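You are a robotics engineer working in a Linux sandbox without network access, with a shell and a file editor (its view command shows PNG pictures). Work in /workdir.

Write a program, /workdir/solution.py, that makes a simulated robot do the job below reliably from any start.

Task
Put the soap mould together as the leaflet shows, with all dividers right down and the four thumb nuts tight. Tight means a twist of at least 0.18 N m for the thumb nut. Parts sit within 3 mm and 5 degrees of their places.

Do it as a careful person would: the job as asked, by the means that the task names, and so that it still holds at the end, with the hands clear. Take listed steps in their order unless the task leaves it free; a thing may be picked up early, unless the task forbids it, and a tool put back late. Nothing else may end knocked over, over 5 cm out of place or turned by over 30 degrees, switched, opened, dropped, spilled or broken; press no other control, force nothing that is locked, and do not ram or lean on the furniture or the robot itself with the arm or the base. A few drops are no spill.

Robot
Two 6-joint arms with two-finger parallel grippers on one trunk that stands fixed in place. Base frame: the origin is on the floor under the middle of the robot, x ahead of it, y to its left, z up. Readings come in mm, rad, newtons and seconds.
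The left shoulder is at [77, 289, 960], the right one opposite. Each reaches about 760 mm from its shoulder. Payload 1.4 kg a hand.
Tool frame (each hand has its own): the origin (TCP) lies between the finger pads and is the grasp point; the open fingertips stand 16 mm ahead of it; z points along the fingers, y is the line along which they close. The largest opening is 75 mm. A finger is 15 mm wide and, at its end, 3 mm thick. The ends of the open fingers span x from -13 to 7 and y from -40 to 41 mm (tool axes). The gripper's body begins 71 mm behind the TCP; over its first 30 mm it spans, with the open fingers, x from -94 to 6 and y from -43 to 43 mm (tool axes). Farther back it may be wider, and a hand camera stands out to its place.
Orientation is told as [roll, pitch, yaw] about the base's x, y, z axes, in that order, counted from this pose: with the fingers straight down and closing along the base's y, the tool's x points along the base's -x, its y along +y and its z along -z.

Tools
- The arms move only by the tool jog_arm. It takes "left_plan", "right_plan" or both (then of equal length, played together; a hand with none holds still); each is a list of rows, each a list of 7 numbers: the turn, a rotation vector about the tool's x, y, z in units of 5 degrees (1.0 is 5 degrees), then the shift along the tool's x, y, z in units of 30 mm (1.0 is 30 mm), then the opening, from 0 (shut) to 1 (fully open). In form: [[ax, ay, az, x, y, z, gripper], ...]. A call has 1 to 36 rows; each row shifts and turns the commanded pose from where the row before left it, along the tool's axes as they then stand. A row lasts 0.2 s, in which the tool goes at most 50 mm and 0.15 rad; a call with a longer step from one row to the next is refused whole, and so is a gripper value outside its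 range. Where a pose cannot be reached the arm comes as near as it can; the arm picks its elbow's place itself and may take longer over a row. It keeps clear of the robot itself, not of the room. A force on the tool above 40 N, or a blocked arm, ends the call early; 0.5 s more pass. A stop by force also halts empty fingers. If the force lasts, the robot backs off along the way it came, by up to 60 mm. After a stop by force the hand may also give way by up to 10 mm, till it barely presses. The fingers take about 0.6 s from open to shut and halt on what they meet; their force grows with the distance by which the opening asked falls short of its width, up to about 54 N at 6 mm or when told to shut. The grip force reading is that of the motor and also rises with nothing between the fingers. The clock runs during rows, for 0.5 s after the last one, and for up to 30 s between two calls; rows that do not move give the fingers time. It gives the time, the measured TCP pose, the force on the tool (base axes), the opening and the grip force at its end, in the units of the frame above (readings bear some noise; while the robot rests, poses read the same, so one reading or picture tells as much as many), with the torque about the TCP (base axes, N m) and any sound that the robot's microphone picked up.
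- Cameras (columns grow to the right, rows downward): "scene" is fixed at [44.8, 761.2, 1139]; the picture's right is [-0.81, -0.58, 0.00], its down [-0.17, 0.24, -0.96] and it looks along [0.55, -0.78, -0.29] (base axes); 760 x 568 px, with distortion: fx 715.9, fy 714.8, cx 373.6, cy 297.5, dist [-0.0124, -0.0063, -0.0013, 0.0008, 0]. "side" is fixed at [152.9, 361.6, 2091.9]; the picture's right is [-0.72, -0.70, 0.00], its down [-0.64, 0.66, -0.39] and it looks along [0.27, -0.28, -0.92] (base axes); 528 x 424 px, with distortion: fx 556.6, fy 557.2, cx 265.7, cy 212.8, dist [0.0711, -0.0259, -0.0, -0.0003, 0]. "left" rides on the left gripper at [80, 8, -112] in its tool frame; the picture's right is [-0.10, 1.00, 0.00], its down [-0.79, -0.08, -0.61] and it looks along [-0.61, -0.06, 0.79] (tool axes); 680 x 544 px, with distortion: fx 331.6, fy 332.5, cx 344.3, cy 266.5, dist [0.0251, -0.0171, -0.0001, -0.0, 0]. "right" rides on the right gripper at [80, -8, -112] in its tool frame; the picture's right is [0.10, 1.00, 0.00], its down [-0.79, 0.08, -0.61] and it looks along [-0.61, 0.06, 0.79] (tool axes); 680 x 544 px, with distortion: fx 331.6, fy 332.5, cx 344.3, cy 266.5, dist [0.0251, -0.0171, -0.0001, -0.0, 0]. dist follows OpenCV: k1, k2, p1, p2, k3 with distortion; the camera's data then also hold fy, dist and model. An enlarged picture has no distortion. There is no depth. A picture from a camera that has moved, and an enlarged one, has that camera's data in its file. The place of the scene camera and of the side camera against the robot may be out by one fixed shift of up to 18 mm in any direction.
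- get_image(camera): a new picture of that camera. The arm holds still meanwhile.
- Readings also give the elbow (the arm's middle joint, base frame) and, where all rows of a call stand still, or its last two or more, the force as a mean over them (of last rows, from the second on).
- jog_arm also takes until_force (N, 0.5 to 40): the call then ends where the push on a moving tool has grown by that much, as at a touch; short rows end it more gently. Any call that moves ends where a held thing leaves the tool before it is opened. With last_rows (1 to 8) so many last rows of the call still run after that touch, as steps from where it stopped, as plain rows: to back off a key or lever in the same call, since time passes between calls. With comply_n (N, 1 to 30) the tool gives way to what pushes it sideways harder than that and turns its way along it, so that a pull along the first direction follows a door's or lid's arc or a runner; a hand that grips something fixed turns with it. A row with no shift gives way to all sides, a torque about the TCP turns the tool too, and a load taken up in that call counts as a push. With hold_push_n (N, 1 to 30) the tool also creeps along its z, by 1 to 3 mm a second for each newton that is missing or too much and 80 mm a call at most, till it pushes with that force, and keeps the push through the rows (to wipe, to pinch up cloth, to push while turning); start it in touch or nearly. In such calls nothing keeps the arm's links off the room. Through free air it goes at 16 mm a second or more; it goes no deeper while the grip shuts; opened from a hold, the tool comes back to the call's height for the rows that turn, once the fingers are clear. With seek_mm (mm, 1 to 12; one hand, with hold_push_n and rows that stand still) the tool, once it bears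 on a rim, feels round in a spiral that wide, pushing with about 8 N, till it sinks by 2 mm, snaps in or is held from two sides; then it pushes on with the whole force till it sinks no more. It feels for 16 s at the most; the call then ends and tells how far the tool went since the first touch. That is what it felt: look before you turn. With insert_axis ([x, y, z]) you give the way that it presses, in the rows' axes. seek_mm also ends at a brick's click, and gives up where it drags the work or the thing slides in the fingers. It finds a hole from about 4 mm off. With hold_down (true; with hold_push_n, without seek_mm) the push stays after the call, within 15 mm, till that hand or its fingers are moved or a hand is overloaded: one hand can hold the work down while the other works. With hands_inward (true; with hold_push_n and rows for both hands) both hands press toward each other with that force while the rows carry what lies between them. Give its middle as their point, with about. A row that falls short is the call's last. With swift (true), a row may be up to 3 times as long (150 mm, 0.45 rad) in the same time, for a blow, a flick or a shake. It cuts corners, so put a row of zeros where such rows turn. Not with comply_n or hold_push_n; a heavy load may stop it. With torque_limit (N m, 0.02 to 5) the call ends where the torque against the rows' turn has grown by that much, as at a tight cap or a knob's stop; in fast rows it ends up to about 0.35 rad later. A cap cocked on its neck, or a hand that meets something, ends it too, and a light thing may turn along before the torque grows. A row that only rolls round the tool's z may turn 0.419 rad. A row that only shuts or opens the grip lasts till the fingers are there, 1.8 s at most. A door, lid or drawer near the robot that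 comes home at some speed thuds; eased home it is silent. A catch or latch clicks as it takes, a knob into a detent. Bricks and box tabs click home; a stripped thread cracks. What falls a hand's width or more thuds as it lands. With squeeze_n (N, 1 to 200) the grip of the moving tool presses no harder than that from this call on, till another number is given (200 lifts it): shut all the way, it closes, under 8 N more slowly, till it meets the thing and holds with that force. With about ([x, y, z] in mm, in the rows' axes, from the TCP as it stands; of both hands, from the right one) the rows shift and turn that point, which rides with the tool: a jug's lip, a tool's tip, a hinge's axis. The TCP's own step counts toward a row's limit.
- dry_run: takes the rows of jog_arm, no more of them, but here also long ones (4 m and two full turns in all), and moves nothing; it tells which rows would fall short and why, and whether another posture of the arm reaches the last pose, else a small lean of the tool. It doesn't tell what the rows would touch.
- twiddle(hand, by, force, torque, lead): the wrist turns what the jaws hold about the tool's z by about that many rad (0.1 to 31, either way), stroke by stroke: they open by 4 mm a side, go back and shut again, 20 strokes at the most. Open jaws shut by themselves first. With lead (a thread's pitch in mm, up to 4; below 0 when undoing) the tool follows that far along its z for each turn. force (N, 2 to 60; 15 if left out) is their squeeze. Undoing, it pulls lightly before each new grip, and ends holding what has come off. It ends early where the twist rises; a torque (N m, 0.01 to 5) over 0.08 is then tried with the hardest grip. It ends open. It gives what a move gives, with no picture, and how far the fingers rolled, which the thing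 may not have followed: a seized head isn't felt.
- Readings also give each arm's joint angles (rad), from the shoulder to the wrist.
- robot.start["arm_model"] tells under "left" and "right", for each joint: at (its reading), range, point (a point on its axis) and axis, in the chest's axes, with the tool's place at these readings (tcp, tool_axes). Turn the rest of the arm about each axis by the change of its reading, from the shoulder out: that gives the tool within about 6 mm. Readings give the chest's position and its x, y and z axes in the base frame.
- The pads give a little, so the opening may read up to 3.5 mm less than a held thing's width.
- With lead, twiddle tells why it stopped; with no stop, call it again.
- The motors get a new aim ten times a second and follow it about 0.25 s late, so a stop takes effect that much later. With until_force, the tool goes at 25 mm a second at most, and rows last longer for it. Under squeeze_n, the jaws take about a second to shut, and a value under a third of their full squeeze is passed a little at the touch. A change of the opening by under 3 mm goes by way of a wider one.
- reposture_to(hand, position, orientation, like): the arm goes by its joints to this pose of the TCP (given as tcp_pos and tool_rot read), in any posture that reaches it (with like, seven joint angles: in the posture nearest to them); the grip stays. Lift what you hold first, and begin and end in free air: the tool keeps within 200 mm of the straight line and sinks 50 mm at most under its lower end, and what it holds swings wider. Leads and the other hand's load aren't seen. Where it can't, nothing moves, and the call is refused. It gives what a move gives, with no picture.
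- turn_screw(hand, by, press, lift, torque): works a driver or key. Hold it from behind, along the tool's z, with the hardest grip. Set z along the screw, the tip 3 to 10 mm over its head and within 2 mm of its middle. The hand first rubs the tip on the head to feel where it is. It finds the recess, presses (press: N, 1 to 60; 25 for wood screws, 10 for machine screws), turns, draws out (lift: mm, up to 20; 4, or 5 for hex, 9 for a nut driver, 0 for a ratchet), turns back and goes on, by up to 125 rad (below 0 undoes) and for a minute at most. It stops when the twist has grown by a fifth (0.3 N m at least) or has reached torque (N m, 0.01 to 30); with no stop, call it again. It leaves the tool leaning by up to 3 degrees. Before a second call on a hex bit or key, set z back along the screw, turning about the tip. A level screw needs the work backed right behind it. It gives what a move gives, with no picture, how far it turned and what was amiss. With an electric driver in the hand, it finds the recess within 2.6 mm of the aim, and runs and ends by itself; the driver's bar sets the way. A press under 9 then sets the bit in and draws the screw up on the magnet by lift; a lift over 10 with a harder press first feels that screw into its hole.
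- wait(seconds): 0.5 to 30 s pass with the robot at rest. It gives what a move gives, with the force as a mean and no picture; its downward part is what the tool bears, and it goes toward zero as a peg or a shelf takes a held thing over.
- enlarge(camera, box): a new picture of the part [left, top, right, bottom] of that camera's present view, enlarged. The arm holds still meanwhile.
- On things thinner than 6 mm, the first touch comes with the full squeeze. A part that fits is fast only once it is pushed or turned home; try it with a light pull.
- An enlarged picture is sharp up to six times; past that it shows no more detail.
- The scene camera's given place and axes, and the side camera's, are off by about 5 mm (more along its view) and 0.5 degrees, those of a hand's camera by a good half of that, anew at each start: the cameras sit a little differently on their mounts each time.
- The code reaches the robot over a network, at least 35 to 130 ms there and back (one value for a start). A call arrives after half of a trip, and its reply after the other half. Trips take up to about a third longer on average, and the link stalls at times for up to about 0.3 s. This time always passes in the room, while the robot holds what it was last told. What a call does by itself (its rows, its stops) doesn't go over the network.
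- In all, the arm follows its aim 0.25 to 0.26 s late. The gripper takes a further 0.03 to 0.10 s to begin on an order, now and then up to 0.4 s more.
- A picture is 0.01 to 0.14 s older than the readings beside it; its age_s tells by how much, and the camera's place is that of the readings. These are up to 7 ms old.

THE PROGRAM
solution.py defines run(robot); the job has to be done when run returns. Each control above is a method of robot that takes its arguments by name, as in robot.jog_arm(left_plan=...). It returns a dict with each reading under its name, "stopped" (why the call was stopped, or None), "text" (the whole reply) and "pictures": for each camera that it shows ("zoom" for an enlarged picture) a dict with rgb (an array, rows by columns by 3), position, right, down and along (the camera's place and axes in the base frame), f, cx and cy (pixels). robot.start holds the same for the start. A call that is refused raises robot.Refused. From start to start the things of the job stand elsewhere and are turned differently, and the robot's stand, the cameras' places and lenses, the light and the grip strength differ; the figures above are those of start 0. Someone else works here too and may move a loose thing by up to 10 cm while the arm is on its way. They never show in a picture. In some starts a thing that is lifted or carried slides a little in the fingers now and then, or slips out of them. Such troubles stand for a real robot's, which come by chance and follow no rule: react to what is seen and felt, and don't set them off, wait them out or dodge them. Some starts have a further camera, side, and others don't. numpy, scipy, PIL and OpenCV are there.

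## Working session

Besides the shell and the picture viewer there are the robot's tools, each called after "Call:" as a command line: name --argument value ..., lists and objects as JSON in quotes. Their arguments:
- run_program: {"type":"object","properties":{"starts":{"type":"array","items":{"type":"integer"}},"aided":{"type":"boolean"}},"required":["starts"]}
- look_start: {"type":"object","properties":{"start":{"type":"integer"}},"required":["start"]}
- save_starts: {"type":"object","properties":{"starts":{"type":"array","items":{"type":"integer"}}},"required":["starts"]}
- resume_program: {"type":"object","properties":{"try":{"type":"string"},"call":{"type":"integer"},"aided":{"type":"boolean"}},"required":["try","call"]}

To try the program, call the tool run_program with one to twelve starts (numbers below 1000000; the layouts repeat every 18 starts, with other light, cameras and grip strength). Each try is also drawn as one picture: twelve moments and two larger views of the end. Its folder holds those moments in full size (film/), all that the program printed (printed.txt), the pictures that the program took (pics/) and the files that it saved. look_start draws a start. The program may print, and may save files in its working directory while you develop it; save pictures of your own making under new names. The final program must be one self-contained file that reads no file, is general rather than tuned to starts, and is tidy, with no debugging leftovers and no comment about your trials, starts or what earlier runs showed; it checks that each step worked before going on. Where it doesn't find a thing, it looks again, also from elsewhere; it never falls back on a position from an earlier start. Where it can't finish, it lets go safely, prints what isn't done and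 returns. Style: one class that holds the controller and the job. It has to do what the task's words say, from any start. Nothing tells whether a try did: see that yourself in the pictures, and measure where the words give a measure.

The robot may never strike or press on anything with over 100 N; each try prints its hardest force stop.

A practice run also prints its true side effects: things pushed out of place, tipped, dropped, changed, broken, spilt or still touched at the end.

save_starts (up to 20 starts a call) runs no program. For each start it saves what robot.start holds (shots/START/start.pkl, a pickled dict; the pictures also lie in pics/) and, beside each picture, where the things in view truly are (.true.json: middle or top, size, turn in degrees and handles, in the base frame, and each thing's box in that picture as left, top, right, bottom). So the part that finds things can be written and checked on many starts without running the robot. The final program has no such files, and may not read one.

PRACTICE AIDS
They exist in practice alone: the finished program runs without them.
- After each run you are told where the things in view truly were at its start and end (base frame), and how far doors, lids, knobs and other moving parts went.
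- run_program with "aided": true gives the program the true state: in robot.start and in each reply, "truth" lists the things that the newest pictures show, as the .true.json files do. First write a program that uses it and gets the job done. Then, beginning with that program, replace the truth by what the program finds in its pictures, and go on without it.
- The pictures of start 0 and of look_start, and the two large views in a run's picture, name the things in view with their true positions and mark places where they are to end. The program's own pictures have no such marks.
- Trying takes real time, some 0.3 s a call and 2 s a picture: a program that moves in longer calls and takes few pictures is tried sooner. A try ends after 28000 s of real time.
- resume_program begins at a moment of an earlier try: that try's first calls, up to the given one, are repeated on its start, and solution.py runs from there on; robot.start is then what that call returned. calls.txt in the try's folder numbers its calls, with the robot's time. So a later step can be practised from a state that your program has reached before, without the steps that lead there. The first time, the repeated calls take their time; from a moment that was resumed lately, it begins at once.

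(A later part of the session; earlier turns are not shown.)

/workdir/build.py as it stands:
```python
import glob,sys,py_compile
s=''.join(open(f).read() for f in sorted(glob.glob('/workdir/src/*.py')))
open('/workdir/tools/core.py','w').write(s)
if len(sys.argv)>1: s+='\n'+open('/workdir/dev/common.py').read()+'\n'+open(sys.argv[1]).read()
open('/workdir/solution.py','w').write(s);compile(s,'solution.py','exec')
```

```bash
cd /workdir && cat src/70_base.py src/80_planning.py src/85_handling.py
```

```text
    # ------------------------------------------------------------------------ drawing the base near

    def base_astray(self):
        """Whether the bare base stands too far off, or too askew, for both arms to work on it."""
        aside, back, _ = self.relative(self.base, self.board)[:3, 3]
        askew = wrapped(heading(self.relative(self.base, self.board)), np.pi)
        return not any(part.done for part in self.kit) and self.drawings < 3 and (
            abs(aside) > 45 or abs(back + self.base_inset()) > 15 or abs(askew) > 0.12)

    def base_inset(self):
        """How far from the board's middle toward the robot the base should stand."""
        return np.clip(self.pose(self.board)[0, 3] - 400, 20, 75)

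    def base_ways(self):
        """Ways to slide the base to where both arms reach it, as lists of its poses, best first."""
        board, start, ways = self.pose(self.board), self.pose(self.base), []
        cloud = np.vstack([carry(self.pose(part), part.shape.skin) for part in self.parts
                           if part.known and part is not self.base and not part.done]
                          + [carry(board, LEAFLET)])
        cloud = cloud[cloud[:, 2] < BOARD + 40]
        outline = np.array([[(-140, -100, -99), (140, 100, 99)]])
        for aside, half in itertools.product(range(-30, 31, 10), (0, np.pi)):
            goal = board @ frame((aside, -self.base_inset(), PLATE), turn(Z, half))
            swing = wrapped(heading(goal) - heading(start))
            if abs(swing) < 2:
                count = 1.5 * max(np.linalg.norm(goal[:3, 3] - start[:3, 3]), 146 * abs(swing)) / 12
                poses = [frame(start[:3, 3] + share * (goal[:3, 3] - start[:3, 3]),
                               turn(Z, share * swing) @ start[:3, :3]) for share in eased(count)]
                gaps = [min(15, box_distance(carry(inverse(pose), cloud), outline)) for pose in poses]
                ways.append((abs(goal[1, 3]) / 5 + abs(swing) - min(gaps) - gaps[-1], poses))
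        return [poses for _, poses in sorted(ways, key=lambda way: way[0])]

    def stud_way(self, arm, stud, poses, cloud):
        """The hand's poses that hold a stud while the base takes the given poses, or None."""
        tips = [carry(pose, [*stud, STUD_TOP - 10]) for pose in [self.pose(self.base), *poses]]
        outward = tips[0] - arm.links[0]
        for lean in np.radians((0, 10, 20, 30, 40)):
            rotation = turn(Z, np.arctan2(outward[1], outward[0])) @ turn(Y, -lean) @ DOWN
            tools = [frame(tip - 6 * rotation[:, 2], rotation) for tip in tips]
            above = tools[0] @ frame(-45 * Z)
            if (self.strain(arm, above, *tools) < 1.2
                    and all(self.clearance(tool, 20, cloud) > 5 for tool in tools[::4])):
                return Record(cost=lean, tools=tools, above=above, stud=stud)
        return None

    def draw_base(self):
        """Slides the base near and square, with each hand on one of its studs."""
        self.drawings += 1
        clouds = {arm: self.obstacles(arm, [self.base], False) for arm in self.arms}
        for poses in self.base_ways():
            ways = [[self.stud_way(arm, stud, poses, clouds[arm]) for stud in STUDS] for arm in self.arms]
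            pairs = [(left, right) for left, right in itertools.product(*ways) if left and right
                     and min(a[1, 3] - b[1, 3] for a, b in zip(left.tools, right.tools)) > 150]
            if pairs:
                break
        else:
            raise Setback('the base cannot be reached')
        pair = dict(zip(self.arms, min(pairs, key=lambda pair: pair[0].cost + pair[1].cost)))
        on_base = {arm: inverse(self.pose(self.base)) @ way.tools[0] for arm, way in pair.items()}
        for arm in self.arms:
            arm.opening = 26
            self.travel(arm, pair[arm].above)
            if self.look(arm).seen[self.base][0] < 0.5:
                self.base.known = False
                raise Setback('the base is not where it was')
        for arm in self.arms:
            self.line(arm, self.pose(self.base) @ on_base[arm])
            arm.opening = 0
        self.send({arm: [arm.aim] * 2 for arm in self.arms}, squeeze_n=18)
        self.note('studs', self.left.width, self.right.width)
        held = all(2 < arm.width < 8 for arm in self.arms)
        if held:
            studs = {arm: inverse(arm.T) @ self.pose(self.base) @ [*pair[arm].stud, 0, 1] for arm in self.arms}
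            paths = {arm: [self.joints(arm, tool) for tool in pair[arm].tools[1:]] for arm in self.arms}
            self.follow(paths)
            self.send({arm: np.linspace(arm.aim, arm.aim + np.clip(paths[arm][-1] - arm.q, -0.06, 0.06), 4)
                       for arm in self.arms})
            left, right = (arm.T[:3, :3] @ studs[arm][:3] + arm.T[:3, 3] for arm in self.arms)
            seen, modelled = left - right, pair[self.left].stud - pair[self.right].stud
            rotation = turn(Z, np.arctan2(seen[1], seen[0]) - np.arctan2(modelled[1], modelled[0]))
            centre = (left + right) / 2 - rotation[:, :2] @ (pair[self.left].stud + pair[self.right].stud) / 2
            self.put(self.base, self.ground, frame([*centre[:2], self.pose(self.base)[2, 3]], rotation),
                     [4, 4, 0.3, 0.001, 0.001, 0.03])
        for arm in self.arms:
            arm.opening = 26
        self.send({arm: [self.slack_aim(arm)] * 2 for arm in self.arms})
        self.follow({arm: self.straight(arm, arm.T @ frame(-40 * Z), 20) for arm in self.arms})
        for arm in self.arms:
            self.look(arm)


    # ------------------------------------------------------------------------ planning

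    def opening_for(self, tool, width, cloud):
        """The opening with which the hand can come to this pose and leave it, or None."""
        for gap in (9, 6, 4):
            if all(self.clearance(tool @ frame(-back * Z), width + 2 * gap, cloud) > 2
                   for back in (0, 20, 45)):
                return min(width + 2 * gap, OPENING)
        return None

    def reach(self, arm, tools, rise):
        """The cost of coming down to tool poses from a height and of backing off from them."""
        costs = self.strain(arm, tools, tools @ frame(-45 * Z), shifted(tools, rise * Z))
        return np.where(tools[..., 2, 2] < -0.5, costs, np.inf)

    def placing_costs(self, arm, part, place, tools):
        """For each hold, the cost of fitting the part in its place and the symmetry it takes."""
        if part.name == 'nut':
            return self.screwing_costs(arm, place, tools)
        goals = self.pose(self.base) @ place @ np.array(SYMMETRIES[part.name])
        costs = 1.5 * self.reach(arm, goals[:, None] @ tools, GATES[part.name][0] + 30)
        return costs.min(0), goals[costs.argmin(0)]

    def endings(self, part, place):
        """For each arm, the cost of each hold for fitting the part; infinite where it can't."""
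        holds, endings = HOLDS[part.name], {}
        for arm in self.arms:
            cloud = self.obstacles(arm, [part], False)
            costs, goals = self.placing_costs(arm, part, place, holds.tools)
            endings[arm] = np.full(len(costs), np.inf)
            for index in cheapest(costs + holds.costs, 200):
                if self.clearance(goals[index] @ holds.tools[index], holds.widths[index] + 12, cloud) > 2:
                    endings[arm][index] = costs[index] + holds.costs[index]
        return endings

    def takes(self, arm, part, onward, count):
        """The best ways to pick the part up, given what each hold costs afterwards."""
        holds, cloud, found = HOLDS[part.name], self.obstacles(arm, [part], False), []
        tools = self.pose(part) @ holds.rolled
        costs = self.reach(arm, tools, 36) + 4 * abs(holds.rolls) + onward[:, None]
        costs += self.racked(part) * (holds.rolls != 0)
        for index, roll in cheapest(costs, 400):
            if all(take.index != index for take in found):
                width = holds.widths[index] + 14 * abs(holds.rolls[roll])
                opening = self.opening_for(tools[index, roll], width, cloud)
                if opening:
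                    found.append(Record(arm=arm, part=part, index=index, cost=costs[index, roll],
                                        on_part=holds.rolled[index, roll], roll=holds.rolls[roll],
                                        hold=holds.tools[index], width=holds.widths[index],
                                        opening=opening, direct=False, origin=self.pose(part)))
            if len(found) == count:
                break
        return found

    def spots(self, part):
        """Free and level poses on the board or the bare base where the part can wait upright."""
        cloud, size, poses = self.obstacles(self.left, [part], False), part.shape.size, []
        centres = carry(self.pose(self.board), np.mgrid[-330:331:30, -120:61:30, 0:1].reshape(3, -1).T)
        if all(other.name == 'end' for other in self.kit if other.done):
            on_base = carry(self.pose(self.base), np.mgrid[-70:71:35, -40:41:40, 0:1].reshape(3, -1).T)
            centres = np.vstack([centres, on_base])
        feet, around = (corners(-reach, reach)[::2] for reach in (0.35 * size + 5, 0.5 * size + 12))
        for centre in centres:
            near = cloud[np.linalg.norm(cloud - centre, axis=1) < size[0] / 2 + 60]
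            for angle in np.radians(np.arange(0, 360, 30)):
                pose = self.pose(self.base) @ frame(rotation=turn(Z, angle))
                pose[:3, 3] = centre + size[2] / 2 * Z
                if (np.all(abs(self.floor(carry(pose, feet)) - centre[2]) < 2)
                        and np.all(self.floor(carry(pose, around)) < centre[2] + 2)
                        and box_distance(carry(inverse(pose), near), part.shape.bounds[None]) > 14):
                    poses.append(pose)
        return np.array(poses).reshape(-1, 4, 4)

    def stopover(self, take, spots, endings):
        """The best spot to leave the part for a better hold, as (cost, pose, opening), or None."""
        holds, cloud = HOLDS[take.part.name], self.obstacles(take.arm, [take.part], False)
        if take.part.name != 'nut':
            spots = (spots[:, None] @ np.array(SYMMETRIES[take.part.name])).reshape(-1, 4, 4)
        seconds = [(arm, index) for arm in self.arms for index in cheapest(endings[arm], 24)]
        costs = np.array([endings[arm][index] + self.reach(arm, spots @ holds.tools[index], 30)
                          for arm, index in seconds]).reshape(len(seconds), len(spots))
        costs = costs + self.reach(take.arm, spots @ take.hold, 30)
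        for second, spot in cheapest(costs, 60):
            index = seconds[second][1]
            opening = self.opening_for(spots[spot] @ take.hold, take.width, cloud)
            if opening and self.opening_for(spots[spot] @ holds.tools[index], holds.widths[index], cloud):
                return costs[second, spot], spots[spot], opening
        return None

    def meeting(self, take, endings):
        """The best way to pass the part to the other hand, as (cost, pose, its take), or None."""
        holds, giver, taker = HOLDS[take.part.name], take.arm, self.other(take.arm)
        later = np.where(holds.tools[:, 2, 2] < -0.6, REGRIP + 1 + holds.costs, np.inf)
        onward, poses, options = np.minimum(endings[taker], later), MEETINGS @ inverse(take.hold), []
        offers = self.strain(giver, MEETINGS, MEETINGS @ frame(-45 * Z)) + 1 + MEETINGS[:, 2, 2]
        poses, offers = poses[offers < np.inf], offers[offers < np.inf]
        fingers = carry(take.hold, hand_skin(take.width + 6))
        for index in cheapest(onward, 300):
            tool, width = holds.tools[index], holds.widths[index]
            if all(hand_gap(carry(inverse(tool @ frame(-back * Z)), fingers), width + 16) > room
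                   for back, room in ((0, 4), (25, 8), (50, 8))):
                costs = offers + self.strain(taker, poses @ tool, poses @ tool @ frame(-50 * Z))
                for spot in cheapest(costs, 8):
                    if self.arms_apart({giver: poses[spot] @ take.hold, taker: poses[spot] @ tool}):
                        options.append((costs[spot] + onward[index], poses[spot], Record(
                            arm=taker, part=take.part, hold=tool, width=width, opening=width + 16,
                            direct=endings[taker][index] <= later[index], origin=None)))
                        break
            if len(options) == 6:
                break
        return min(options, key=lambda option: option[0], default=None)

    def arms_apart(self, tools):
        """Whether the arms keep to their sides, and clear of all below, with the hands at these poses."""
        links = [chain(arm.side, joints_for(arm.side, tool))[1][2:5] for arm, tool in tools.items()]
        gap = np.linalg.norm(links[0][:, None] - links[1], axis=2).min()
        sides = sum(arm.side * points[2, 1] for arm, points in zip(tools, links))
        return gap > 170 and sides > 100 and min(points[:, 2].min() for points in links) > BOARD + 140

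    def plan(self, parts, place):
        """The best way to pick up one of the parts: for its place, a stop on the way or a handover."""
        endings, holds = self.endings(parts[0], place), HOLDS[parts[0].name]
        options = [take for part in parts for arm in self.arms
                   for take in self.takes(arm, part, endings[arm], 1)]
        for take in options:
            take.direct = True
        for part in parts:
            if min([take.cost for take in options], default=np.inf) > REGRIP:
                spots = self.spots(part)
                for take in [take for arm in self.arms
                             for take in self.takes(arm, part, REGRIP + holds.costs / 2, 5)]:
                    stop = self.stopover(take, spots, endings)
                    take.cost += stop[0] if stop else np.inf
                    options.append(take)
        if all(take.cost == np.inf for take in options):
            for take in [take for part in parts for arm in self.arms
                         for take in self.takes(arm, part, REGRIP + holds.costs / 3, 10)]:
                meeting = self.meeting(take, endings)
                take.cost += meeting[0] if meeting else np.inf
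                options.append(take)
        best = min(options, key=lambda take: take.cost, default=None)
        return best if best and best.cost < np.inf else None

    # ------------------------------------------------------------------------ picking up and putting down

    def confirm(self, arm, part):
        """Looks whether a part still lies as it did; if not, it is searched for in the same picture."""
        pose, nut = self.pose(part), part.name == 'nut'
        self.loosen(part, [2, 2, 1, 0.05, 0.05, 0] if nut else [0.7, 0.7, 0.2, 0.01, 0.003, 0.01])
        view = self.look(arm, pose[:3, 3] + corners((-45, -45, 0), (45, 45, 0)) if nut else None)
        share, count = self.reconsider(part, view) if nut else view.seen[part]
        if share < 0.55 or count < 10:
            part.known = False
            self.find_part(part, [self.look(arm)], True)
            raise Setback('the %s is not where it was' % part.name)
        part.doubted = False
        if self.pose(part)[:3, 2] @ pose[:3, 2] < 0.9:
            raise Setback('the %s lies otherwise than it seemed to' % part.name)

    def reconsider(self, nut, view):
        """Tries every way in which a nut may rest on a close view; gives how well the best agrees."""
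        pose = self.pose(nut)
        floor = self.floor(pose[:3, 3])[0]
        trials = [self.trial(nut, [view], each) for each in [pose, *resting('nut', *pose[:2, 3], floor)]]
        self.note('reconsider', np.array([trial.merit for trial in trials]), np.array([np.degrees(np.arccos(trial.pose[2, 2])) for trial in trials]).astype(int))
        best = max(trials, key=lambda trial: trial.merit)
        if best.merit < trials[0].merit + 0.03 or best.pose[:3, 2] @ trials[0].pose[:3, 2] > 0.97:
            best = trials[0]
        self.restart(nut, best.pose)
        if best.pose[2, 2] > 0.99 and abs(best.pose[2, 3] - floor - 8.5) < 4:
            level = frame([*best.pose[:2, 3], floor + 8.5], turn(Z, heading(best.pose)))
            self.impose(nut, None, level, [9, 9, 0.4, 0.01, 0.01, 1])
        nut.evidence = 99
        return self.agreement(self.fit([view], [nut]), nut)

    def in_hand(self, arm, pose, slide, swivel):
        """Sets the held part's pose, which the pads fix but for a slide and a turn between them."""
        part, closing = arm.holding, np.eye(3)[abs(pose[1, :3]).argmax()]
        spread = np.r_[np.where(closing, 0.5, slide), np.where(closing, swivel, 0.02)]
        if part.name == 'nut':
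            spread = np.r_[[min(slide, 2)] * 3, swivel, swivel, 0.001]
        self.put(part, arm, arm.T @ pose, spread)

    def check_hold(self, arm):
        if abs(arm.width - arm.take.width) > (3 if arm.take.width < 8 else 4.5):
            raise Setback('the %s has slipped' % arm.holding.name)

    def racked(self, part):
        pegs = carry(inverse(self.pose(part)) @ self.pose(self.board), [(x, y, 10) for x, y in PEGS])
        return self.pose(part)[2, 2] ** 2 > 0.9 and box_distance(pegs, part.shape.bounds[None]) < 9

    def unrack(self, arm, pose):
        """Frees a bar held askew, which would jam if lifted: raises one end, then draws it out."""
        part, cloud, start = arm.holding, self.obstacles(arm, [self.board]), arm.T
        length, _, height = part.shape.size
        ways = []
        for along in (pose[:3, 0], -pose[:3, 0]):
            heel = frame(pose[:3, 3] - length / 2 * along - height / 2 * Z)
            tilted = heel @ frame(rotation=turn(np.cross(along, Z), 0.19)) @ inverse(heel) @ start
            drawn = shifted(tilted, 62 * along)
            gap = self.clearance(drawn, arm.width, cloud, (part.shape, inverse(start) @ shifted(pose, 8 * Z)))
            ways.append((self.strain(arm, tilted, drawn, shifted(drawn, 30 * Z)) - min(gap, 5), tilted, drawn))
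        _, tilted, drawn = min(ways, key=lambda way: way[0])
        self.line(arm, tilted, 6)
        self.line(arm, drawn, 8)

    def grasp(self, take, goal, squeeze=200, askew=0.0):
        """Goes in from a hover, shuts the fingers and tells whether they met the part."""
        arm = take.arm
        self.line(arm, goal, 8, learn=0.6)
        self.grip(arm, 0, squeeze)
        self.note('gripped', arm.width, step_between(goal, arm.T))
        if not max(-4.5, 2 - take.width) < arm.width - take.width < 3 + 30 * askew:
            self.withdraw(arm, take.opening)
            return False
        arm.holding, arm.take = take.part, take
        self.in_hand(arm, inverse(take.hold), 2.5, 0.05)
        return True

    def pick(self, take):
        arm, part = take.arm, take.part
        self.park(self.other(arm))
        arm.opening = take.opening
        self.travel(arm, self.pose(part) @ take.on_part @ frame(-45 * Z))
        self.confirm(arm, part)
        pose, jammed = self.pose(part), take.roll and self.racked(part)
        if not self.grasp(take, pose @ take.on_part, 5 if jammed else 200, abs(take.roll)):
            part.known = False
            raise Setback('the hand missed the %s' % part.name)
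        rise, part.place, part.done = 36 if part.place is None else 66, None, False
        if jammed:
            self.unrack(arm, pose)
        self.rise(arm, rise)
        if jammed:
            self.grip(arm, 0, 200)
        self.loosen(self.ground, [1, 1, 0, 0, 0, 0.002])
        self.check_hold(arm)

    def rise(self, arm, height):
        """Lifts the hand, drawing it in as far as the arm's reach asks for."""
        inward = unit((arm.links[0] - arm.T[:3, 3]) * [1, 1, 0])
        goals = [shifted(arm.T, height * (Z + share * inward)) for share in (0, 0.3, 0.7, 1.5)]
        self.line(arm, next((goal for goal in goals if self.strain(arm, goal) < np.inf), goals[0]), 12)

    def withdraw(self, arm, opening):
        arm.holding = None
        self.grip(arm, min(opening, OPENING))
        self.line(arm, arm.T @ frame(-45 * Z), 14)

    def set_down(self, arm, spot, opening):
        part = arm.holding
        self.travel(arm, shifted(spot, 28 * Z) @ inverse(part.T))
        self.check_hold(arm)
        self.line(arm, shifted(spot, -2 * Z) @ inverse(part.T), 7)
        pose = frame([*self.pose(part)[:2, 3], spot[2, 3]], spot[:3, :3])
        self.put(part, self.ground, pose, [4, 2, 0.5, 0.01, 0.01, 0.03])
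        self.withdraw(arm, opening)
        self.confirm(arm, part)

    def hand_over(self, giver, pose, take):
        """Offers the held part at a pose in the air, where the other hand takes it."""
        part, taker = giver.holding, take.arm
        self.travel(giver, pose @ inverse(part.T))
        taker.opening = take.opening
        self.travel(taker, self.pose(part) @ take.hold @ frame(-50 * Z))
        self.check_hold(giver)
        self.in_hand(giver, part.T, 4, 0.07)
        share, count = self.look(taker, parts=[part]).seen[part]
        self.look(giver, parts=[part])
        self.save('offer')
        if share < 0.45 or count < 8 or not self.grasp(take, self.pose(part) @ take.hold):
            raise Setback('the %s could not be handed over' % part.name)
        self.withdraw(giver, giver.width + 12)
        self.park(giver)
        self.check_hold(taker)
```

```bash
cd /workdir && cat src/86_fitting.py src/87_nuts.py src/90_job.py
```

```text
    # ------------------------------------------------------------------------ fitting a part

    def watch(self, arm, point):
        """Posts a free hand so that its camera sees a point past the working hand."""
        cloud = self.obstacles(arm)
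        cloud = np.vstack([cloud, cloud[cloud[:, 2] > BOARD + 80] - 45 * Z])
        for away, lean, azimuth in itertools.product((150, 190, 240, 300), (0.6, 0.8, 1.0), (0.8, 1.05, 1.3)):
            pose = frame(point, turn(Z, -arm.side * azimuth) @ turn(Y, -lean) @ DOWN) @ frame(-away * Z)
            if self.strain(arm, pose) < 1 and self.clearance(pose, 0, cloud) > 20:
                arm.opening = 0
                self.travel(arm, pose)
                return [arm]
        return []

    def feet(self, part, pose):
        """The two ends of a part's lower edge."""
        length, _, height = part.shape.size
        return carry(pose, [(way * (length / 2 - 3), 0, -height / 2) for way in (1, -1)])

    def target(self, part):
        """Where a part has to go, given where the parts that guide it truly stand on the base."""
        guides = [other for other in self.kit if other.done and other.name == GUIDES.get(part.name)]
        feet = self.feet(part, part.place)
        for guide in guides:
            near = np.linalg.norm(feet - guide.place[:3, 3], axis=1).argmin()
            feet[near] = carry(guide.T @ inverse(guide.place), feet[near])
        along = feet[0] - feet[1]
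        return self.pose(self.base) @ frame([*feet.mean(0)[:2], part.place[2, 3]],
                                            turn(Z, np.arctan2(along[1], along[0])))

    def offsets(self, part):
        """How far each foot is from its place: along the part, across it and upward."""
        target = self.target(part)
        return (self.feet(part, self.pose(part)) - self.feet(part, target)) @ target[:3, :3]

    def lower(self, arm, lift, speed, **options):
        """Takes the held part to a height over its place, getting right above it early on."""
        part = arm.holding
        goal = shifted(self.target(part), lift * Z) @ inverse(part.T)
        drop = arm.T[2, 3] - goal[2, 3]
        poses = [shifted(between(arm.T, shifted(goal, drop * Z), min(1, 3 * share)), -share * drop * Z)
                 for share in eased(1.5 * abs(drop) / speed + 1)]
        self.follow({arm: [self.joints(arm, pose) for pose in poses]}, **options)
        self.note('lowered', lift, self.offsets(part).round(1).tolist())

    def mould(self):
        """The base and all that is on it, after allowing for a shift by a touch."""
        parts = [part for part in self.kit if part.known and part.parent is self.base]
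        self.loosen(self.base, [0.3, 0.3, 0, 0, 0, 0.002])
        for part in parts:
            self.loosen(part, np.multiply([0.1, 0.1, 0.02, 0.001, 0, 0.0005], part.name != 'nut'))
        return [self.base, *parts]

    def inspect(self, arm, eyes, slide=0.6, swivel=0.02):
        """Looks at the held part and the mould with the given hands; gives the part's offsets."""
        part = arm.holding
        self.check_hold(arm)
        self.in_hand(arm, part.T, slide, swivel)
        parts, seen = [part, *self.mould()], []
        for eye in eyes:
            reach = part.shape.corners * (5 if part.name == 'nut' else 1.25)
            bounds = np.vstack([carry(pose, reach) for pose in (self.pose(part), self.target(part))])
            seen.append(self.look(eye, bounds if eye is not arm or part.name == 'nut' else None, parts).seen)
            self.note('seen', eye, self.offsets(part).round(1).tolist(), step_between(inverse(arm.take.hold), part.T))
        self.check_mould(seen)
        if max(each[part][0] for each in seen) < 0.5:
            arm.take.direct = False
            raise Setback('the %s has turned in the fingers' % part.name)
        return self.offsets(part)

    def check_mould(self, seen):
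        marks = np.array([mark for each in seen for part, mark in each.items()
                          if self.base in (part, part.parent)])
        if marks[:, 0] @ marks[:, 1] < 0.4 * marks[:, 1].sum():
            self.base.known = False
            raise Setback('the base is not where it was')

    def shove(self, arm, point, move):
        """Slides a caught part sideways by about this much while pressing it lightly down."""
        start, begin, way = arm.T, arm.q, unit(move)
        lever = carry(inverse(start), point)
        pose, points, axes = chain(arm.side, begin)
        columns = jacobian(points, axes, carry(pose, lever))[:3]
        forth = np.where([0, 1, 1, 0, 0, 0], (0.4 * way - Z) @ columns, way @ columns) > 0
        lag = np.where([1, 0, 0, 0, 0, 1], arm.lag.mean(0), np.where(forth, *arm.lag))
        for push in np.arange(0.3, 3.5, 0.3):
            self.send({arm: [begin + lag * friction_scale(arm.side, begin)
                             + self.bias(arm, push * way - 1.5 * Z, carry(pose, lever))]})
            moved = carry(arm.T, lever) - carry(start, lever)
            self.note('shove', round(push, 1), (moved @ way).round(1), moved.round(1))
            if moved[2] < -2 or moved @ way > np.linalg.norm(move):
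                break

    def engage(self, arm, place, goal):
        """Lowers the held part past each edge on which it may catch; gives the hands that watch."""
        part, gates, other = arm.holding, GATES[arm.holding.name], self.other(arm)
        turned = inverse(goal) @ self.pose(self.base) @ place
        self.attach(part, arm, turned)
        part.place, arm.take.hold = place, inverse(turned) @ arm.take.hold
        self.travel(arm, shifted(self.target(part), (gates[0] + 32) * Z) @ inverse(part.T))
        focus = self.target(part)[:3, 3] + (gates[0] + 10) * Z
        watchers = self.watch(other, focus) if part.name != 'nut' else []
        self.inspect(arm, watchers + [arm], 4, 0.07)
        self.lower(arm, gates[0] + 13, 4, learn=0.9)
        self.inspect(arm, watchers + [arm], 0.3, 0.004)
        for gate in gates:
            self.lower(arm, gate - 6, 3)
            offsets = self.inspect(arm, watchers or [arm])
            for attempt in itertools.count():
                if offsets[:, 2].max() < gate - 2:
                    break
                if attempt == 4:
                    self.lower(arm, gates[0] + 13, 6)
                    raise Setback('the %s does not go in' % part.name)
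                self.save('caught')
                watchers = watchers or self.watch(other, focus)
                offsets = self.inspect(arm, [arm] + watchers * (part.name == 'nut'), 0.2, 0.004)
                caught = offsets[:, 2] > min(gate - 2, offsets[:, 2].max() - 1)
                move = -self.target(part)[:3, :2] @ offsets[caught, :2].mean(0)
                self.shove(arm, self.feet(part, self.pose(part))[caught].mean(0), move)
                offsets = self.inspect(arm, watchers or [arm])
        return watchers

    def seat(self, arm, watchers):
        """Presses the held bar right down, lets go of it and checks how it sits."""
        part = arm.holding
        outward = self.pose(self.base)[:3, :3] @ (unit(part.place[:3, 3] * [1, 1, 0]) + X * (part.name != 'end'))
        for depth in (5, 12):
            self.lower(arm, -depth, 7, force=1.2 * outward * (part.name != 'short divider'))
            if self.inspect(arm, watchers or [arm])[:, 2].max() < 1.5:
                break
        self.attach(part, self.base)
        self.withdraw(arm, arm.take.width + 14)
        self.loosen(part, [0.5, 0.5, 0.5, 0.01, 0.005, 0.005])
        share = self.look(arm).seen[part][0]
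        self.note('released', self.offsets(part).round(1).tolist(), step_between(part.place, part.T))
        part.done = share > 0.5 and self.sits(part)
        if not part.done:
            raise Setback('the %s does not sit right' % part.name)

    def sits(self, part):
        step = step_between(part.place, part.T)
        return abs(self.offsets(part)).max() < 2.5 and np.linalg.norm(step[3:]) < 0.1

    # ------------------------------------------------------------------------ the nuts

    def stroke_angles(self, arm, seat, tools):
        """For holds of a nut on its seat: the turns about the stud, and which of them a stroke spans."""
        outward = seat[:3, 3] - arm.links[0]
        middle = np.arctan2(outward[1], outward[0]) - heading(seat) - np.arctan2(-tools[:, 1, 0], -tools[:, 0, 0])
        angles = middle[:, None] + np.linspace(2.1, -2.1, 43)
        turns = np.tile(np.eye(4), (*angles.shape, 1, 1))
        turns[..., :3, :3] = Rotation.from_rotvec(angles.reshape(-1, 1) * Z).as_matrix().reshape(*angles.shape, 3, 3)
        poses = seat @ turns @ tools[:, None]
        free = self.strain(arm, poses, shifted(poses, 12 * Z)) < 1.1
        free[:, 21] &= self.reach(arm, poses[:, 21], 45) < 1.1
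        return angles, np.c_[np.cumprod(free[:, 21::-1], 1)[:, :0:-1], np.cumprod(free[:, 21:], 1)] > 0

    def screwing_costs(self, arm, place, tools):
        seat = self.pose(self.base) @ place
        angles, spanned = self.stroke_angles(arm, seat, tools)
        costs = np.where(spanned.sum(1) > 14, 30 / (spanned.sum(1) + 1), np.inf)
        return costs, np.array([seat @ frame(rotation=turn(Z, angle)) for angle in angles[:, 21]])

    @staticmethod
    def lift_of(nut):
        return nut.T[2, 3] - nut.place[2, 3]

    def swing(self, arm, nut, hold, start, end, speed, sinking=0.0, **options):
        """Works the fingers, then turns the hand about a nut from one angle to another."""
        seat = self.pose(self.base) @ nut.place @ frame(self.lift_of(nut) * Z)
        count = abs(end - start) / speed
        shares = np.interp(np.linspace(0, count + 2, int(count) + 4)[1:], [0, 1.5, count + 0.5, count + 2],
                           [0, 0.5, max(count - 0.5, 0.5), max(count, 1)]) / max(count, 1)
        poses = [seat @ frame(-share * sinking * Z, turn(Z, start + share * (end - start))) @ hold
                 for share in shares]
        self.follow({arm: [self.joints(arm, pose) for pose in poses]}, pause=True, **options)

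    def look_at_nut(self, arm, nut):
        """Measures how high a nut is on its stud."""
        seat = self.pose(self.base) @ nut.place
        self.put(nut, self.base, shifted(seat, self.lift_of(nut) * Z), [0.3, 0.3, 2, 0.02, 0.02, 0.001])
        self.loosen(self.base, [1.5, 1.5, 0, 0, 0, 0.008])
        seen = self.look(arm, carry(seat, corners((-60, -60, -40), (60, 60, 45))), self.mould()).seen
        self.note('nut', self.lift_of(nut), seen[nut], self.pose(self.base)[:2, 3], heading(self.pose(self.base)))
        if seen[nut][0] < 0.4 or self.lift_of(nut) > 7.5:
            nut.known, nut.place = False, None
            raise Setback('the nut is not on its stud')

    def torque(self, arm):
        """The clockwise torque that the resting hand reads, friction included."""
        self.send({arm: [arm.aim] * 3})
        return self.reply[arm.name + '_wrist_torque'][2]

    def tighten(self, arm, nut, hold, angle):
        """Turns a seated nut on with a firm grip; tells whether it came to resist enough."""
        self.swing(arm, nut, hold, angle + 0.3, angle, 0.1)
        friction, twist = self.torque(arm), 0
        arm.opening = 0
        self.send({arm: [arm.aim]}, squeeze_n=200)
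        for step in range(16):
            pose, points, axes = chain(arm.side, arm.aim)
            about = carry(pose, self.relative(nut, arm)[:3, 3])
            rates = np.linalg.solve(jacobian(points, axes, about), np.r_[0, 0, 0, -Z])
            arm_aim = arm.aim + np.clip((TIGHT - twist) / 7, 0.008, 0.04) * rates
            self.send({arm: [arm_aim] * 4})
            twist = self.reply[arm.name + '_wrist_torque'][2] - friction
            self.note('tighten', round(friction, 2), round(twist, 2), arm.width, round(heading(self.relative(arm, self.base) @ inverse(hold)), 3), (1000 * (arm.aim - arm.q)).round())
            if twist > TIGHT - 0.01 or step > 3 and twist < 0.06:
                break
        self.grip(arm, 0)
        self.grip(arm, NUT_OPENING)
        return twist > TIGHT - (0.01 if step < 15 else 0.06)

    def screw(self, arm, nut):
        """Runs a nut down its stud with a grip so light that it slips at the seat, then tightens it."""
        holds, seat = HOLDS['nut'], self.pose(self.base) @ nut.place
        endings = self.endings(nut, nut.place)[arm]
        if endings.min() == np.inf:
            raise Setback('the stud is out of reach')
        hold = holds.tools[endings.argmin()]
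        angles, spanned = self.stroke_angles(arm, seat, hold[None])
        first, last = angles[spanned][[0, -1]]
        middle, sinking = np.clip(angles[0, 21], last + 0.6, first - 0.3), (first - last) / (2 * np.pi)
        angle = middle + wrapped(heading(inverse(seat) @ arm.T @ inverse(hold)) - middle)
        squeeze = 8
        for _ in range(8):
            before = self.lift_of(nut)
            for _ in range(int(np.clip(before / sinking + 1.4, 1, 6))):
                arm.opening = NUT_OPENING
                self.swing(arm, nut, hold, angle, first, 0.38, swift=True)
                arm.opening, angle, sunk = 0, last, np.clip(self.lift_of(nut), 0, sinking)
                self.swing(arm, nut, hold, first, last, 0.36, sunk, swift=True, squeeze_n=squeeze,
                           force=-1.5 * (before > 5) * Z)
                self.note('stroke', arm.width, self.reply[arm.name + '_wrist_torque'][2], (self.relative(arm, self.base) @ inverse(hold))[:3, 3] - nut.T[:3, 3])
                nut.T = shifted(nut.T, -sunk * Z)
            arm.opening, angle = NUT_OPENING, middle + 0.3
            self.swing(arm, nut, hold, last, angle, 0.3, swift=True)
            self.regain(arm)
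            self.look_at_nut(arm, nut)
            stalled = self.lift_of(nut) > before - 0.25
            if self.lift_of(nut) < (2.5 if stalled else 0.4):
                nut.done = self.tighten(arm, nut, hold, middle)
                angle = middle + wrapped(heading(inverse(seat) @ arm.T @ inverse(hold)) - middle)
                if nut.done:
                    break
            squeeze = 14 if stalled else 8
        self.withdraw(arm, NUT_OPENING)
        if not nut.done:
            raise Setback('a nut does not get tight')

    def return_to_nut(self, nut):
        """Brings a hand down around a nut that is on its stud already; gives that hand."""
        endings = self.endings(nut, nut.place)
        arm = min(self.arms, key=lambda arm: endings[arm].min())
        hold = HOLDS['nut'].tools[endings[arm].argmin()]
        turned = inverse(self.pose(self.base)) @ self.screwing_costs(arm, nut.place, hold[None])[1][0]
        self.park(self.other(arm))
        arm.opening = NUT_OPENING + 6
        self.travel(arm, shifted(self.pose(self.base) @ turned, 40 * Z) @ hold)
        self.look_at_nut(arm, nut)
        self.line(arm, shifted(self.pose(self.base) @ turned, self.lift_of(nut) * Z) @ hold, 8)
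        return arm

    # ------------------------------------------------------------------------ the job

    def install(self, arm, place, goal):
        part = arm.holding
        watchers = self.engage(arm, place, goal)
        if part.name != 'nut':
            return self.seat(arm, watchers)
        self.park(self.other(arm))
        self.attach(part, self.base)
        arm.holding = None
        self.grip(arm, NUT_OPENING)
        self.save('onstud')
        self.screw(arm, part)

    def deliver(self, arm, place):
        """Brings the held part to its place, or to where it can be taken with a better hold."""
        part, take = arm.holding, arm.take
        take.hold = inverse(part.T)
        cost, goal = self.placing_costs(arm, part, place, take.hold[None])
        if take.direct and cost[0] < np.inf:
            return self.install(arm, place, goal[0])
        self.park(self.other(arm))
        part.place, endings = None, self.endings(part, place)
        stop = self.stopover(take, self.spots(part), endings)
        if stop:
            return self.set_down(arm, *stop[1:])
        meeting = self.meeting(take, endings)
        if meeting:
            return self.hand_over(arm, *meeting[1:])
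        self.put_back(arm)

    def put_back(self, arm):
        """Lays the held part on a free spot, or where it came from, and lets go."""
        part, cloud = arm.holding, self.obstacles(arm, other_arm=False)
        self.park(self.other(arm))
        spots, hold = self.spots(part), inverse(part.T)
        if arm.take.origin is not None:
            spots = np.vstack([spots, arm.take.origin[None]])
        for index in cheapest(self.reach(arm, spots @ hold, 30), 60):
            opening = self.opening_for(spots[index] @ hold, arm.width, cloud)
            if opening:
                return self.set_down(arm, spots[index], opening)
        raise Setback('there is no room for the %s' % part.name)

    def next_place(self):
        """The kind of part that the leaflet asks for next and its place, or None."""
        for kind, places in PLACES.items():
            free = [place for place in places if not any(part.done and part.place is place for part in self.kit)]
            if free:
                return kind, min(free, key=lambda place: carry(self.pose(self.base), place[:3, 3]) @ [-0.1, 1, 0])
        return None

    def search(self, kind):
        """Looks again, each time from other outlooks, for whatever is missing or in doubt."""
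        for part in self.kit:
            if part.doubted and not part.done:
                part.known = part.doubted = False
        self.survey(SEARCHES[self.searches % len(SEARCHES)], kind == 'nut')
        self.searches += 1
        self.show()

    def advance(self):
        """Does the next thing that the job asks for; tells whether there was one."""
        if self.next_place() is None:
            return False
        kind, place = self.next_place()
        parts = [part for part in self.kit if part.name == kind and part.known and not part.done]
        missing = [part for part in self.kit if not part.done and (part.doubted or not part.known)
                   and (part.name != 'nut' or kind == 'nut')]
        holder = next((arm for arm in self.arms if arm.holding), None)
        started = [part for part in parts if kind == 'nut' and part.place is not None]
        if holder and self.base.known and holder.holding.name == kind:
            self.deliver(holder, place)
        elif holder:
            self.put_back(holder)
        elif not (self.base.known and self.board.known and parts) or missing and self.searches < 1 + (kind == 'end'):
            if self.searches > 5:
                raise Setback('the %s cannot be found' % (kind if self.board.known else 'base'))
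            self.search(kind)
        elif self.base_astray():
            self.draw_base()
        elif started:
            self.screw(self.return_to_nut(started[0]), started[0])
        else:
            take = self.plan(parts, place)
            if take is None:
                for part in parts:
                    part.doubted, self.searches = True, 0
                raise Setback('the %s cannot be reached' % kind)
            self.note('plan', kind, take.arm, take.direct, round(take.cost, 1), take.roll, (take.hold @ [0, 0, 8, 1])[:3], np.arcsin(take.hold[0, 2]))
            self.pick(take)
            self.searches = 0
        return True

    def recover(self):
        """Gets the hands free of the work after a setback, and notes what they have lost."""
        self.drop_views()
        for arm in self.arms:
            part = arm.holding
            if part and abs(arm.width - arm.take.width) > 3:
                self.restart(part, self.pose(part))
                part.known, part.place, arm.holding = False, None, None
            if not arm.holding and arm.opening == 0 and arm.width > 2:
                self.grip(arm, min(arm.width + 12, OPENING))
            if arm.T[2, 3] < BOARD + 120:
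                self.rise(arm, min(60, BOARD + 130 - arm.T[2, 3]))

    def run(self):
        setbacks = 0
        while setbacks < 25:
            try:
                if not self.advance():
                    break
                self.save('step')
            except (Setback, self.robot.Refused) as setback:
                print('Setback:', setback)
                self.note('SETBACK', setback)
                setbacks += 1
                with contextlib.suppress(Setback, self.robot.Refused):
                    self.recover()
                self.save('setback')
        self.finish()

    def finish(self):
        """Lets go of everything, takes the hands away and tells what isn't done."""
        for arm in self.arms:
            with contextlib.suppress(Setback, self.robot.Refused):
                if arm.holding:
                    self.put_back(arm)
        with contextlib.suppress(Setback, self.robot.Refused):
            self.recover()
            self.park(*self.arms)
        undone = [part.name for part in self.kit if not part.done]
        print('Not in place: ' + ', '.join(undone) if undone else 'The mould is assembled and its nuts are tight.')


def run(robot):
    MouldAssembler(robot).run()
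```

```bash
cd /workdir && cat dev/common.py dev/full.py; ls tools; ls runs | tail -5; df -h /workdir | tail -1
```

```text
import pickle, os, time, traceback, sys
np.set_printoptions(suppress=True, linewidth=220, precision=2, legacy='1.25')
class Tap:
    """counts calls"""
    def __init__(s, robot, n=0): s.r=robot; s.n=n; s.start=robot.start; s.Refused=robot.Refused; s.log=[]
    def __getattr__(s, k):
        f=getattr(s.r,k)
        def g(**a):
            r=f(**a); s.n+=1; s.t=r.get('time_s',getattr(s,'t',0))
            if 'leant' in r['text'] or 'sound' in r['text'] or 'heard' in r['text']:
                for l in r['text'].split('\n'):
                    if 'leant' in l or 'sound' in l or 'heard' in l: L('   !!',s.n,l[:200])
            return r
        return g
FOLLOWS=[]
LOG=open('log.txt','w')
def L(*a): print(*a,file=LOG,flush=True)
def overlay(a,v,sc=1):
    im=v.rgb[:,:,::-1].copy();so=a.solids()
    for b in [p for p in a.parts if p.known]:
        s=a.edges_in(v,b,so)
        if s is None: continue
        for p,t,k in zip(s.spots,s.tangents,s.bold): cv2.line(im,tuple(((p-t)*16).astype(int).tolist()),tuple(((p+t)*16).astype(int).tolist()),(0,255,0) if k else(255,0,255),1,cv2.LINE_AA,4)
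    return im
class Dev(MouldAssembler):
    def note(self, what, *a):
        n=self.robot.n;t=self.reply['time_s']
        if what=='look':
            arm,v,how=a;cv2.imwrite('o%04d_%s.jpg'%(n,arm.name[0]),overlay(self,v),[1,88])
            L(n,t,'look',arm.name,' '.join('%s %.2f/%d'%(p.name[:2],*s) for p,s in v.seen.items() if s[1]>12 and (s[0]<.75 or p.parent in self.arms or p is self.base)),*(['SHAKEN']+[x.name for x in how[0]] if how[0] else []),*(['SLID',how[2]] if how[1] else []))
        elif what=='follow':
            arm,path,start,learn=a;last=path[-1]-path[len(path)//2]
            FOLLOWS.append(dict(n=n,side=arm.side,path=np.array(path),start=start,q=arm.q,aim=arm.aim,lag=arm.lag.copy(),learn=learn,hold=arm.holding and arm.holding.name))
            try: d=chain(arm.side,path[-1])[0][:3,3]-chain(arm.side,arm.q)[0][:3,3]
            except: d=0
            L(n,t,'  go',arm.name[0],len(path),np.round((path[-1]-arm.q)*1e3).astype(int),np.round(last*1e3).astype(int),d.round(1))
        else: L(n,t,what,*[getattr(x,'name',x) if isinstance(x,Record) else x for x in a])
    def save(self, tag=''):
        d={k:v for k,v in vars(self).items() if k not in('robot','reply')}
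        def enc(x):
            return x
        class P(pickle.Pickler):
            def persistent_id(s,o):
                if o is Record: return 'R'
                for k,sh in SHAPES.items():
                    if o is sh: return 'S'+k
        with open('state%04d.pkl'%self.robot.n,'wb') as f: P(f).dump(d)
        pickle.dump(FOLLOWS,open('follows.pkl','wb'));L(self.robot.n,'saved',tag)
    @classmethod
    def load(cls, robot, path):
        class U(pickle.Unpickler):
            def persistent_load(s,k): return Record if k=='R' else SHAPES[k[1:]]
        a=cls.__new__(cls);vars(a).update(U(open(path,'rb')).load());a.robot=Tap(robot,int(path[-8:-4]));a.reply=robot.start
        for p in a.kit:
            if p.place is not None: p.place=min(PLACES[p.name],key=lambda q:abs(q-p.place).sum())
        for p in a.parts: vars(p).setdefault('doubted',False)
        vars(a).setdefault('searches',0);vars(a).setdefault('drawings',0)
        if 0: a.intended=min(sum(PLACES.values(),[]),key=lambda q:abs(q-a.intended).sum())
        if 'left_tcp_pos' in robot.start: a.read(robot.start)
        return a
    def show(self):
        for p in self.parts:
            T=self.pose(p);L('  ',p.name,p.known,T[:3,3].round(1),np.degrees(Rotation.from_matrix(T[:3,:3]).as_euler('xyz')).round(1),round(getattr(p,'evidence',0),1),'DONE'*bool(p.done))
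def steps(a,until,limit=3):
    bad=0
    while bad<limit and not until(a):
        try:
            if not a.advance(): break
            a.save('step')
        except Setback as e:
            L('SETBACK',e);print('setback',a.robot.n,e);bad+=1;a.save('setback')
    a.show();print('calls',a.robot.n)
def run(robot):
    a=Dev(Tap(robot))
    try: a.run()
    except Exception:
        L(traceback.format_exc());print(traceback.format_exc()[-900:])
    a.show();print('calls',a.robot.n)
all.sh
all2.sh
an6.py
base.py
core.py
drift.py
fing.py
geo5.py
geo6.py
kin.py
lag.py
mont.py
off.py
plan18.py
t1.py
t10.py
t11.py
t12.py
t13.py
t14.py
t15.py
t2.py
t3.py
t4.py
t5.py
t6.py
t7.py
t8.py
t9.py
vis0.py
013_start1
014_start1
015_start1
016_start1
017_start1
/dev/vda        252G  2.1G   80G   3% /
```

```bash
cd /workdir && python3 build.py dev/full.py && cp -r src bak/src_1735
```

```text
(no output)
```

Call:
run_program --starts '[0,2,14]'

```text
start 0: the program ran to its end; ended at 1157 s after 642 calls; force stops 1, the hardest at 40 N; side effects: sm board is still touched; picture: runs/018_start0/film.png
truly, at the start (base frame, mm): mould base middle [584.0, 27.0, 779.0], turned -89.0 degrees; mould end middle [721.0, -286.0, 765.0], turned -136.0 degrees; mould side middle [650.0, 323.0, 766.0], turned -89.0 degrees; short divider middle [451.0, 265.0, 774.0], turned -89.0 degrees; mould end middle [585.0, -238.0, 766.0], turned -78.0 degrees; mould side middle [590.0, 322.0, 766.0], turned -89.0 degrees; short divider middle [457.0, -215.0, 774.0], turned -89.0 degrees; long divider middle [530.0, 321.0, 774.0], turned -89.0 degrees; thumb nut middle [527.0, -179.0, 755.0], turned -89.0 degrees; thumb nut middle [501.0, -227.0, 755.0], turned -116.0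 degrees; thumb nut middle [527.0, -391.0, 755.0], turned 137.0 degrees; thumb nut middle [576.0, -446.0, 748.0], turned -110.0 degrees; mould kit board middle [554.0, 26.0, 752.0], turned -89.0 degrees
truly, at the end (base frame, mm): mould base middle [444.0, 5.0, 779.0], turned -83.0 degrees; mould end middle [428.0, 125.0, 782.0], turned 7.0 degrees; mould side middle [590.0, 231.0, 766.0], turned -82.0 degrees; short divider middle [386.0, 252.0, 774.0], turned -84.0 degrees; mould end middle [458.0, -116.0, 782.0], turned -173.0 degrees; mould side middle [443.0, 77.0, 782.0], turned 7.0 degrees; short divider middle [437.0, -225.0, 774.0], turned -84.0 degrees; long divider middle [459.0, 315.0, 774.0], turned -84.0 degrees; thumb nut middle [503.0, -183.0, 755.0], turned -84.0 degrees; thumb nut middle [482.0, -234.0, 755.0], turned -110.0 degrees; thumb nut middle [524.0, -394.0, 755.0], turned 143.0 degrees; thumb nut middle [576.0, -446.0, 748.0], turned -110.0 degrees; mould kit board middle [511.0, 24.0, 752.0], turned -84.0 degrees; soap mould leaflet middle [817.0, 28.0, 873.0], turned -90.0 degrees
Setback: the end has slipped
Setback: the end does not go in
Setback: the end does not go in
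Setback: the end does not go in
Setback: the end does not go in
Setback: a pose is out of the reach of the left arm
Setback: there is no free way for the left arm
Setback: the side has turned in the fingers
Setback: the side has turned in the fingers
Setback: the arm was stopped: stopped in row 2 (left hand): the force on the tool passed its limit at 40 N (the readings are from after the stop); the commanded pose is now the measured one
Setback: the side has slipped
Setback: the arm was stopped: stopped in row 11 (left hand): the held thing left the tool; the commanded pose is now the measured one
Setback: the arm was stopped: stopped in row 6 (left hand): the held thing left the tool; the commanded pose is now the measured one
Setback: the arm was stopped: stopped in row 6 (left hand): the held thing left the tool; the commanded pose is now the measured one
Setback: the arm was stopped: stopped in row 6 (left hand): the held thing left the tool; the commanded pose is now the measured one
Setback: the side cannot be reached
Setback: the side has slipped
Setback: the arm was stopped: stopped in row 10 (left hand): the held thing left the tool; the commanded pose is now the measured one
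Setback: the arm was stopped: stopped in row 10 (left hand): the held thing left the tool; the commanded pose is now the measured one
Setback: the side has slipped
Setback: the side cannot be reached
Setback: the arm was stopped: stopped in row 9 (left hand): the held thing left the tool; the commanded pose is now the measured one
Setback: row 15 steps farther than a row can; nothing moved
Setback: the side is not where it was
Setback: the side is not where it was
Not in place: side, side, long divider, short divider, short divider, nut, nut, nut, nut
calls 640

start 2: the program ran to its end; ended at 539 s after 323 calls; force stops 0; side effects: none; picture: runs/018_start2/film.png
truly, at the start (base frame, mm): mould base middle [542.0, -7.0, 779.0], turned 93.0 degrees; mould end middle [673.0, -305.0, 765.0], turned 33.0 degrees; mould side middle [703.0, 225.0, 764.0], turned 9.0 degrees; short divider middle [406.0, 218.0, 774.0], turned -90.0 degrees; mould end middle [549.0, -302.0, 766.0], turned 93.0 degrees; mould side middle [546.0, 273.0, 766.0], turned -90.0 degrees; short divider middle [406.0, -262.0, 774.0], turned -90.0 degrees; long divider middle [486.0, 273.0, 774.0], turned -90.0 degrees; thumb nut middle [437.0, -240.0, 755.0], turned 73.0 degrees; thumb nut middle [499.0, -336.0, 755.0], turned -13.0 degrees; thumb nut middle [451.0, -352.0, 755.0], turned -114.0 degrees; thumb nut middle [590.0, -436.0, 755.0], turned 157.0 degrees; mould kit board middle [506.0, -22.0, 752.0], turned -90.0 degrees
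truly, at the end (base frame, mm): mould base middle [439.0, 0.0, 779.0], turned 91.0 degrees; mould end middle [437.0, 122.0, 782.0], turned 1.0 degrees; mould side middle [501.0, 0.0, 782.0], turned -89.0 degrees; short divider middle [406.0, 218.0, 774.0], turned -90.0 degrees; mould end middle [442.0, -121.0, 782.0], turned -179.0 degrees; mould side middle [563.0, -17.0, 761.0], turned -83.0 degrees; short divider middle [406.0, -262.0, 774.0], turned -90.0 degrees; long divider middle [486.0, 273.0, 774.0], turned -90.0 degrees; thumb nut middle [437.0, -240.0, 755.0], turned 73.0 degrees; thumb nut middle [499.0, -336.0, 755.0], turned -13.0 degrees; thumb nut middle [451.0, -352.0, 755.0], turned -114.0 degrees; thumb nut middle [590.0, -436.0, 755.0], turned 157.0 degrees
Setback: there is no free way for the right arm
Setback: the end does not go in
Setback: the side does not go in
Setback: the side does not sit right
Setback: the side is not where it was
Setback: the side has turned in the fingers
Setback: the side cannot be reached
Setback: there is no free way for the left arm
Setback: there is no free way for the left arm
Setback: there is no free way for the left arm
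Setback: there is no free way for the left arm
Setback: there is no free way for the left arm
Setback: there is no free way for the left arm
Setback: there is no free way for the left arm
Setback: there is no free way for the left arm
Setback: there is no free way for the left arm
Setback: there is no free way for the left arm
Setback: there is no free way for the left arm
Setback: there is no free way for the left arm
Setback: there is no free way for the left arm
Setback: there is no free way for the left arm
Setback: there is no free way for the left arm
Setback: there is no free way for the left arm
Setback: there is no free way for the left arm
Setback: there is no free way for the left arm
Not in place: side, long divider, short divider, short divider, nut, nut, nut, nut
calls 323

start 14: the program ran to its end; ended at 949 s after 599 calls; force stops 0; side effects: none; picture: runs/018_start14/film.png
truly, at the start (base frame, mm): mould base middle [487.0, 91.0, 779.0], turned -90.0 degrees; mould end middle [639.0, -238.0, 764.0], turned 129.0 degrees; mould side middle [556.0, 386.0, 766.0], turned -90.0 degrees; short divider middle [356.0, 330.0, 774.0], turned -90.0 degrees; mould end middle [498.0, -204.0, 766.0], turned -90.0 degrees; mould side middle [496.0, 386.0, 766.0], turned -90.0 degrees; short divider middle [358.0, -150.0, 774.0], turned -90.0 degrees; long divider middle [436.0, 386.0, 774.0], turned -90.0 degrees; thumb nut middle [427.0, -89.0, 755.0], turned -9.0 degrees; thumb nut middle [389.0, -190.0, 755.0], turned 8.0 degrees; thumb nut middle [444.0, -229.0, 755.0], turned 35.0 degrees; thumb nut middle [453.0, -347.0, 751.0], turned -21.0 degrees; mould kit board middle [457.0, 91.0, 752.0], turned -90.0 degrees
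truly, at the end (base frame, mm): mould base middle [415.0, 81.0, 779.0], turned -89.0 degrees; mould end middle [413.0, 203.0, 782.0], turned 1.0 degrees; mould side middle [354.0, 79.0, 782.0], turned 91.0 degrees; short divider middle [415.0, 117.0, 790.0], turned 1.0 degrees; mould end middle [417.0, -41.0, 782.0], turned -179.0 degrees; mould side middle [475.0, 81.0, 782.0], turned -89.0 degrees; short divider middle [416.0, 42.0, 790.0], turned -179.0 degrees; long divider middle [415.0, 80.0, 790.0], turned -89.0 degrees; thumb nut middle [427.0, -89.0, 755.0], turned -9.0 degrees; thumb nut middle [389.0, -190.0, 755.0], turned 8.0 degrees; thumb nut middle [444.0, -229.0, 755.0], turned 35.0 degrees; thumb nut middle [452.0, -347.0, 751.0], turned -21.0 degrees; mould kit board middle [457.0, 91.0, 752.0], turned -90.0 degrees
Setback: the side does not sit right
Setback: the side does not sit right
Setback: the side does not sit right
Setback: the side does not sit right
Setback: the side does not sit right
Setback: the side does not sit right
Setback: the side does not sit right
Setback: the side does not sit right
Setback: the long divider does not go in
Setback: there is no free way for the left arm
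Setback: there is no free way for the left arm
Setback: there is no free way for the left arm
Setback: there is no free way for the left arm
Setback: there is no free way for the left arm
Setback: there is no free way for the left arm
Setback: there is no free way for the left arm
Setback: there is no free way for the left arm
Setback: there is no free way for the left arm
Setback: there is no free way for the left arm
Setback: there is no free way for the left arm
Setback: there is no free way for the left arm
Setback: there is no free way for the left arm
Setback: there is no free way for the left arm
Setback: there is no free way for the left arm
Setback: there is no free way for the left arm
Not in place: nut, nut, nut, nut
calls 599
```

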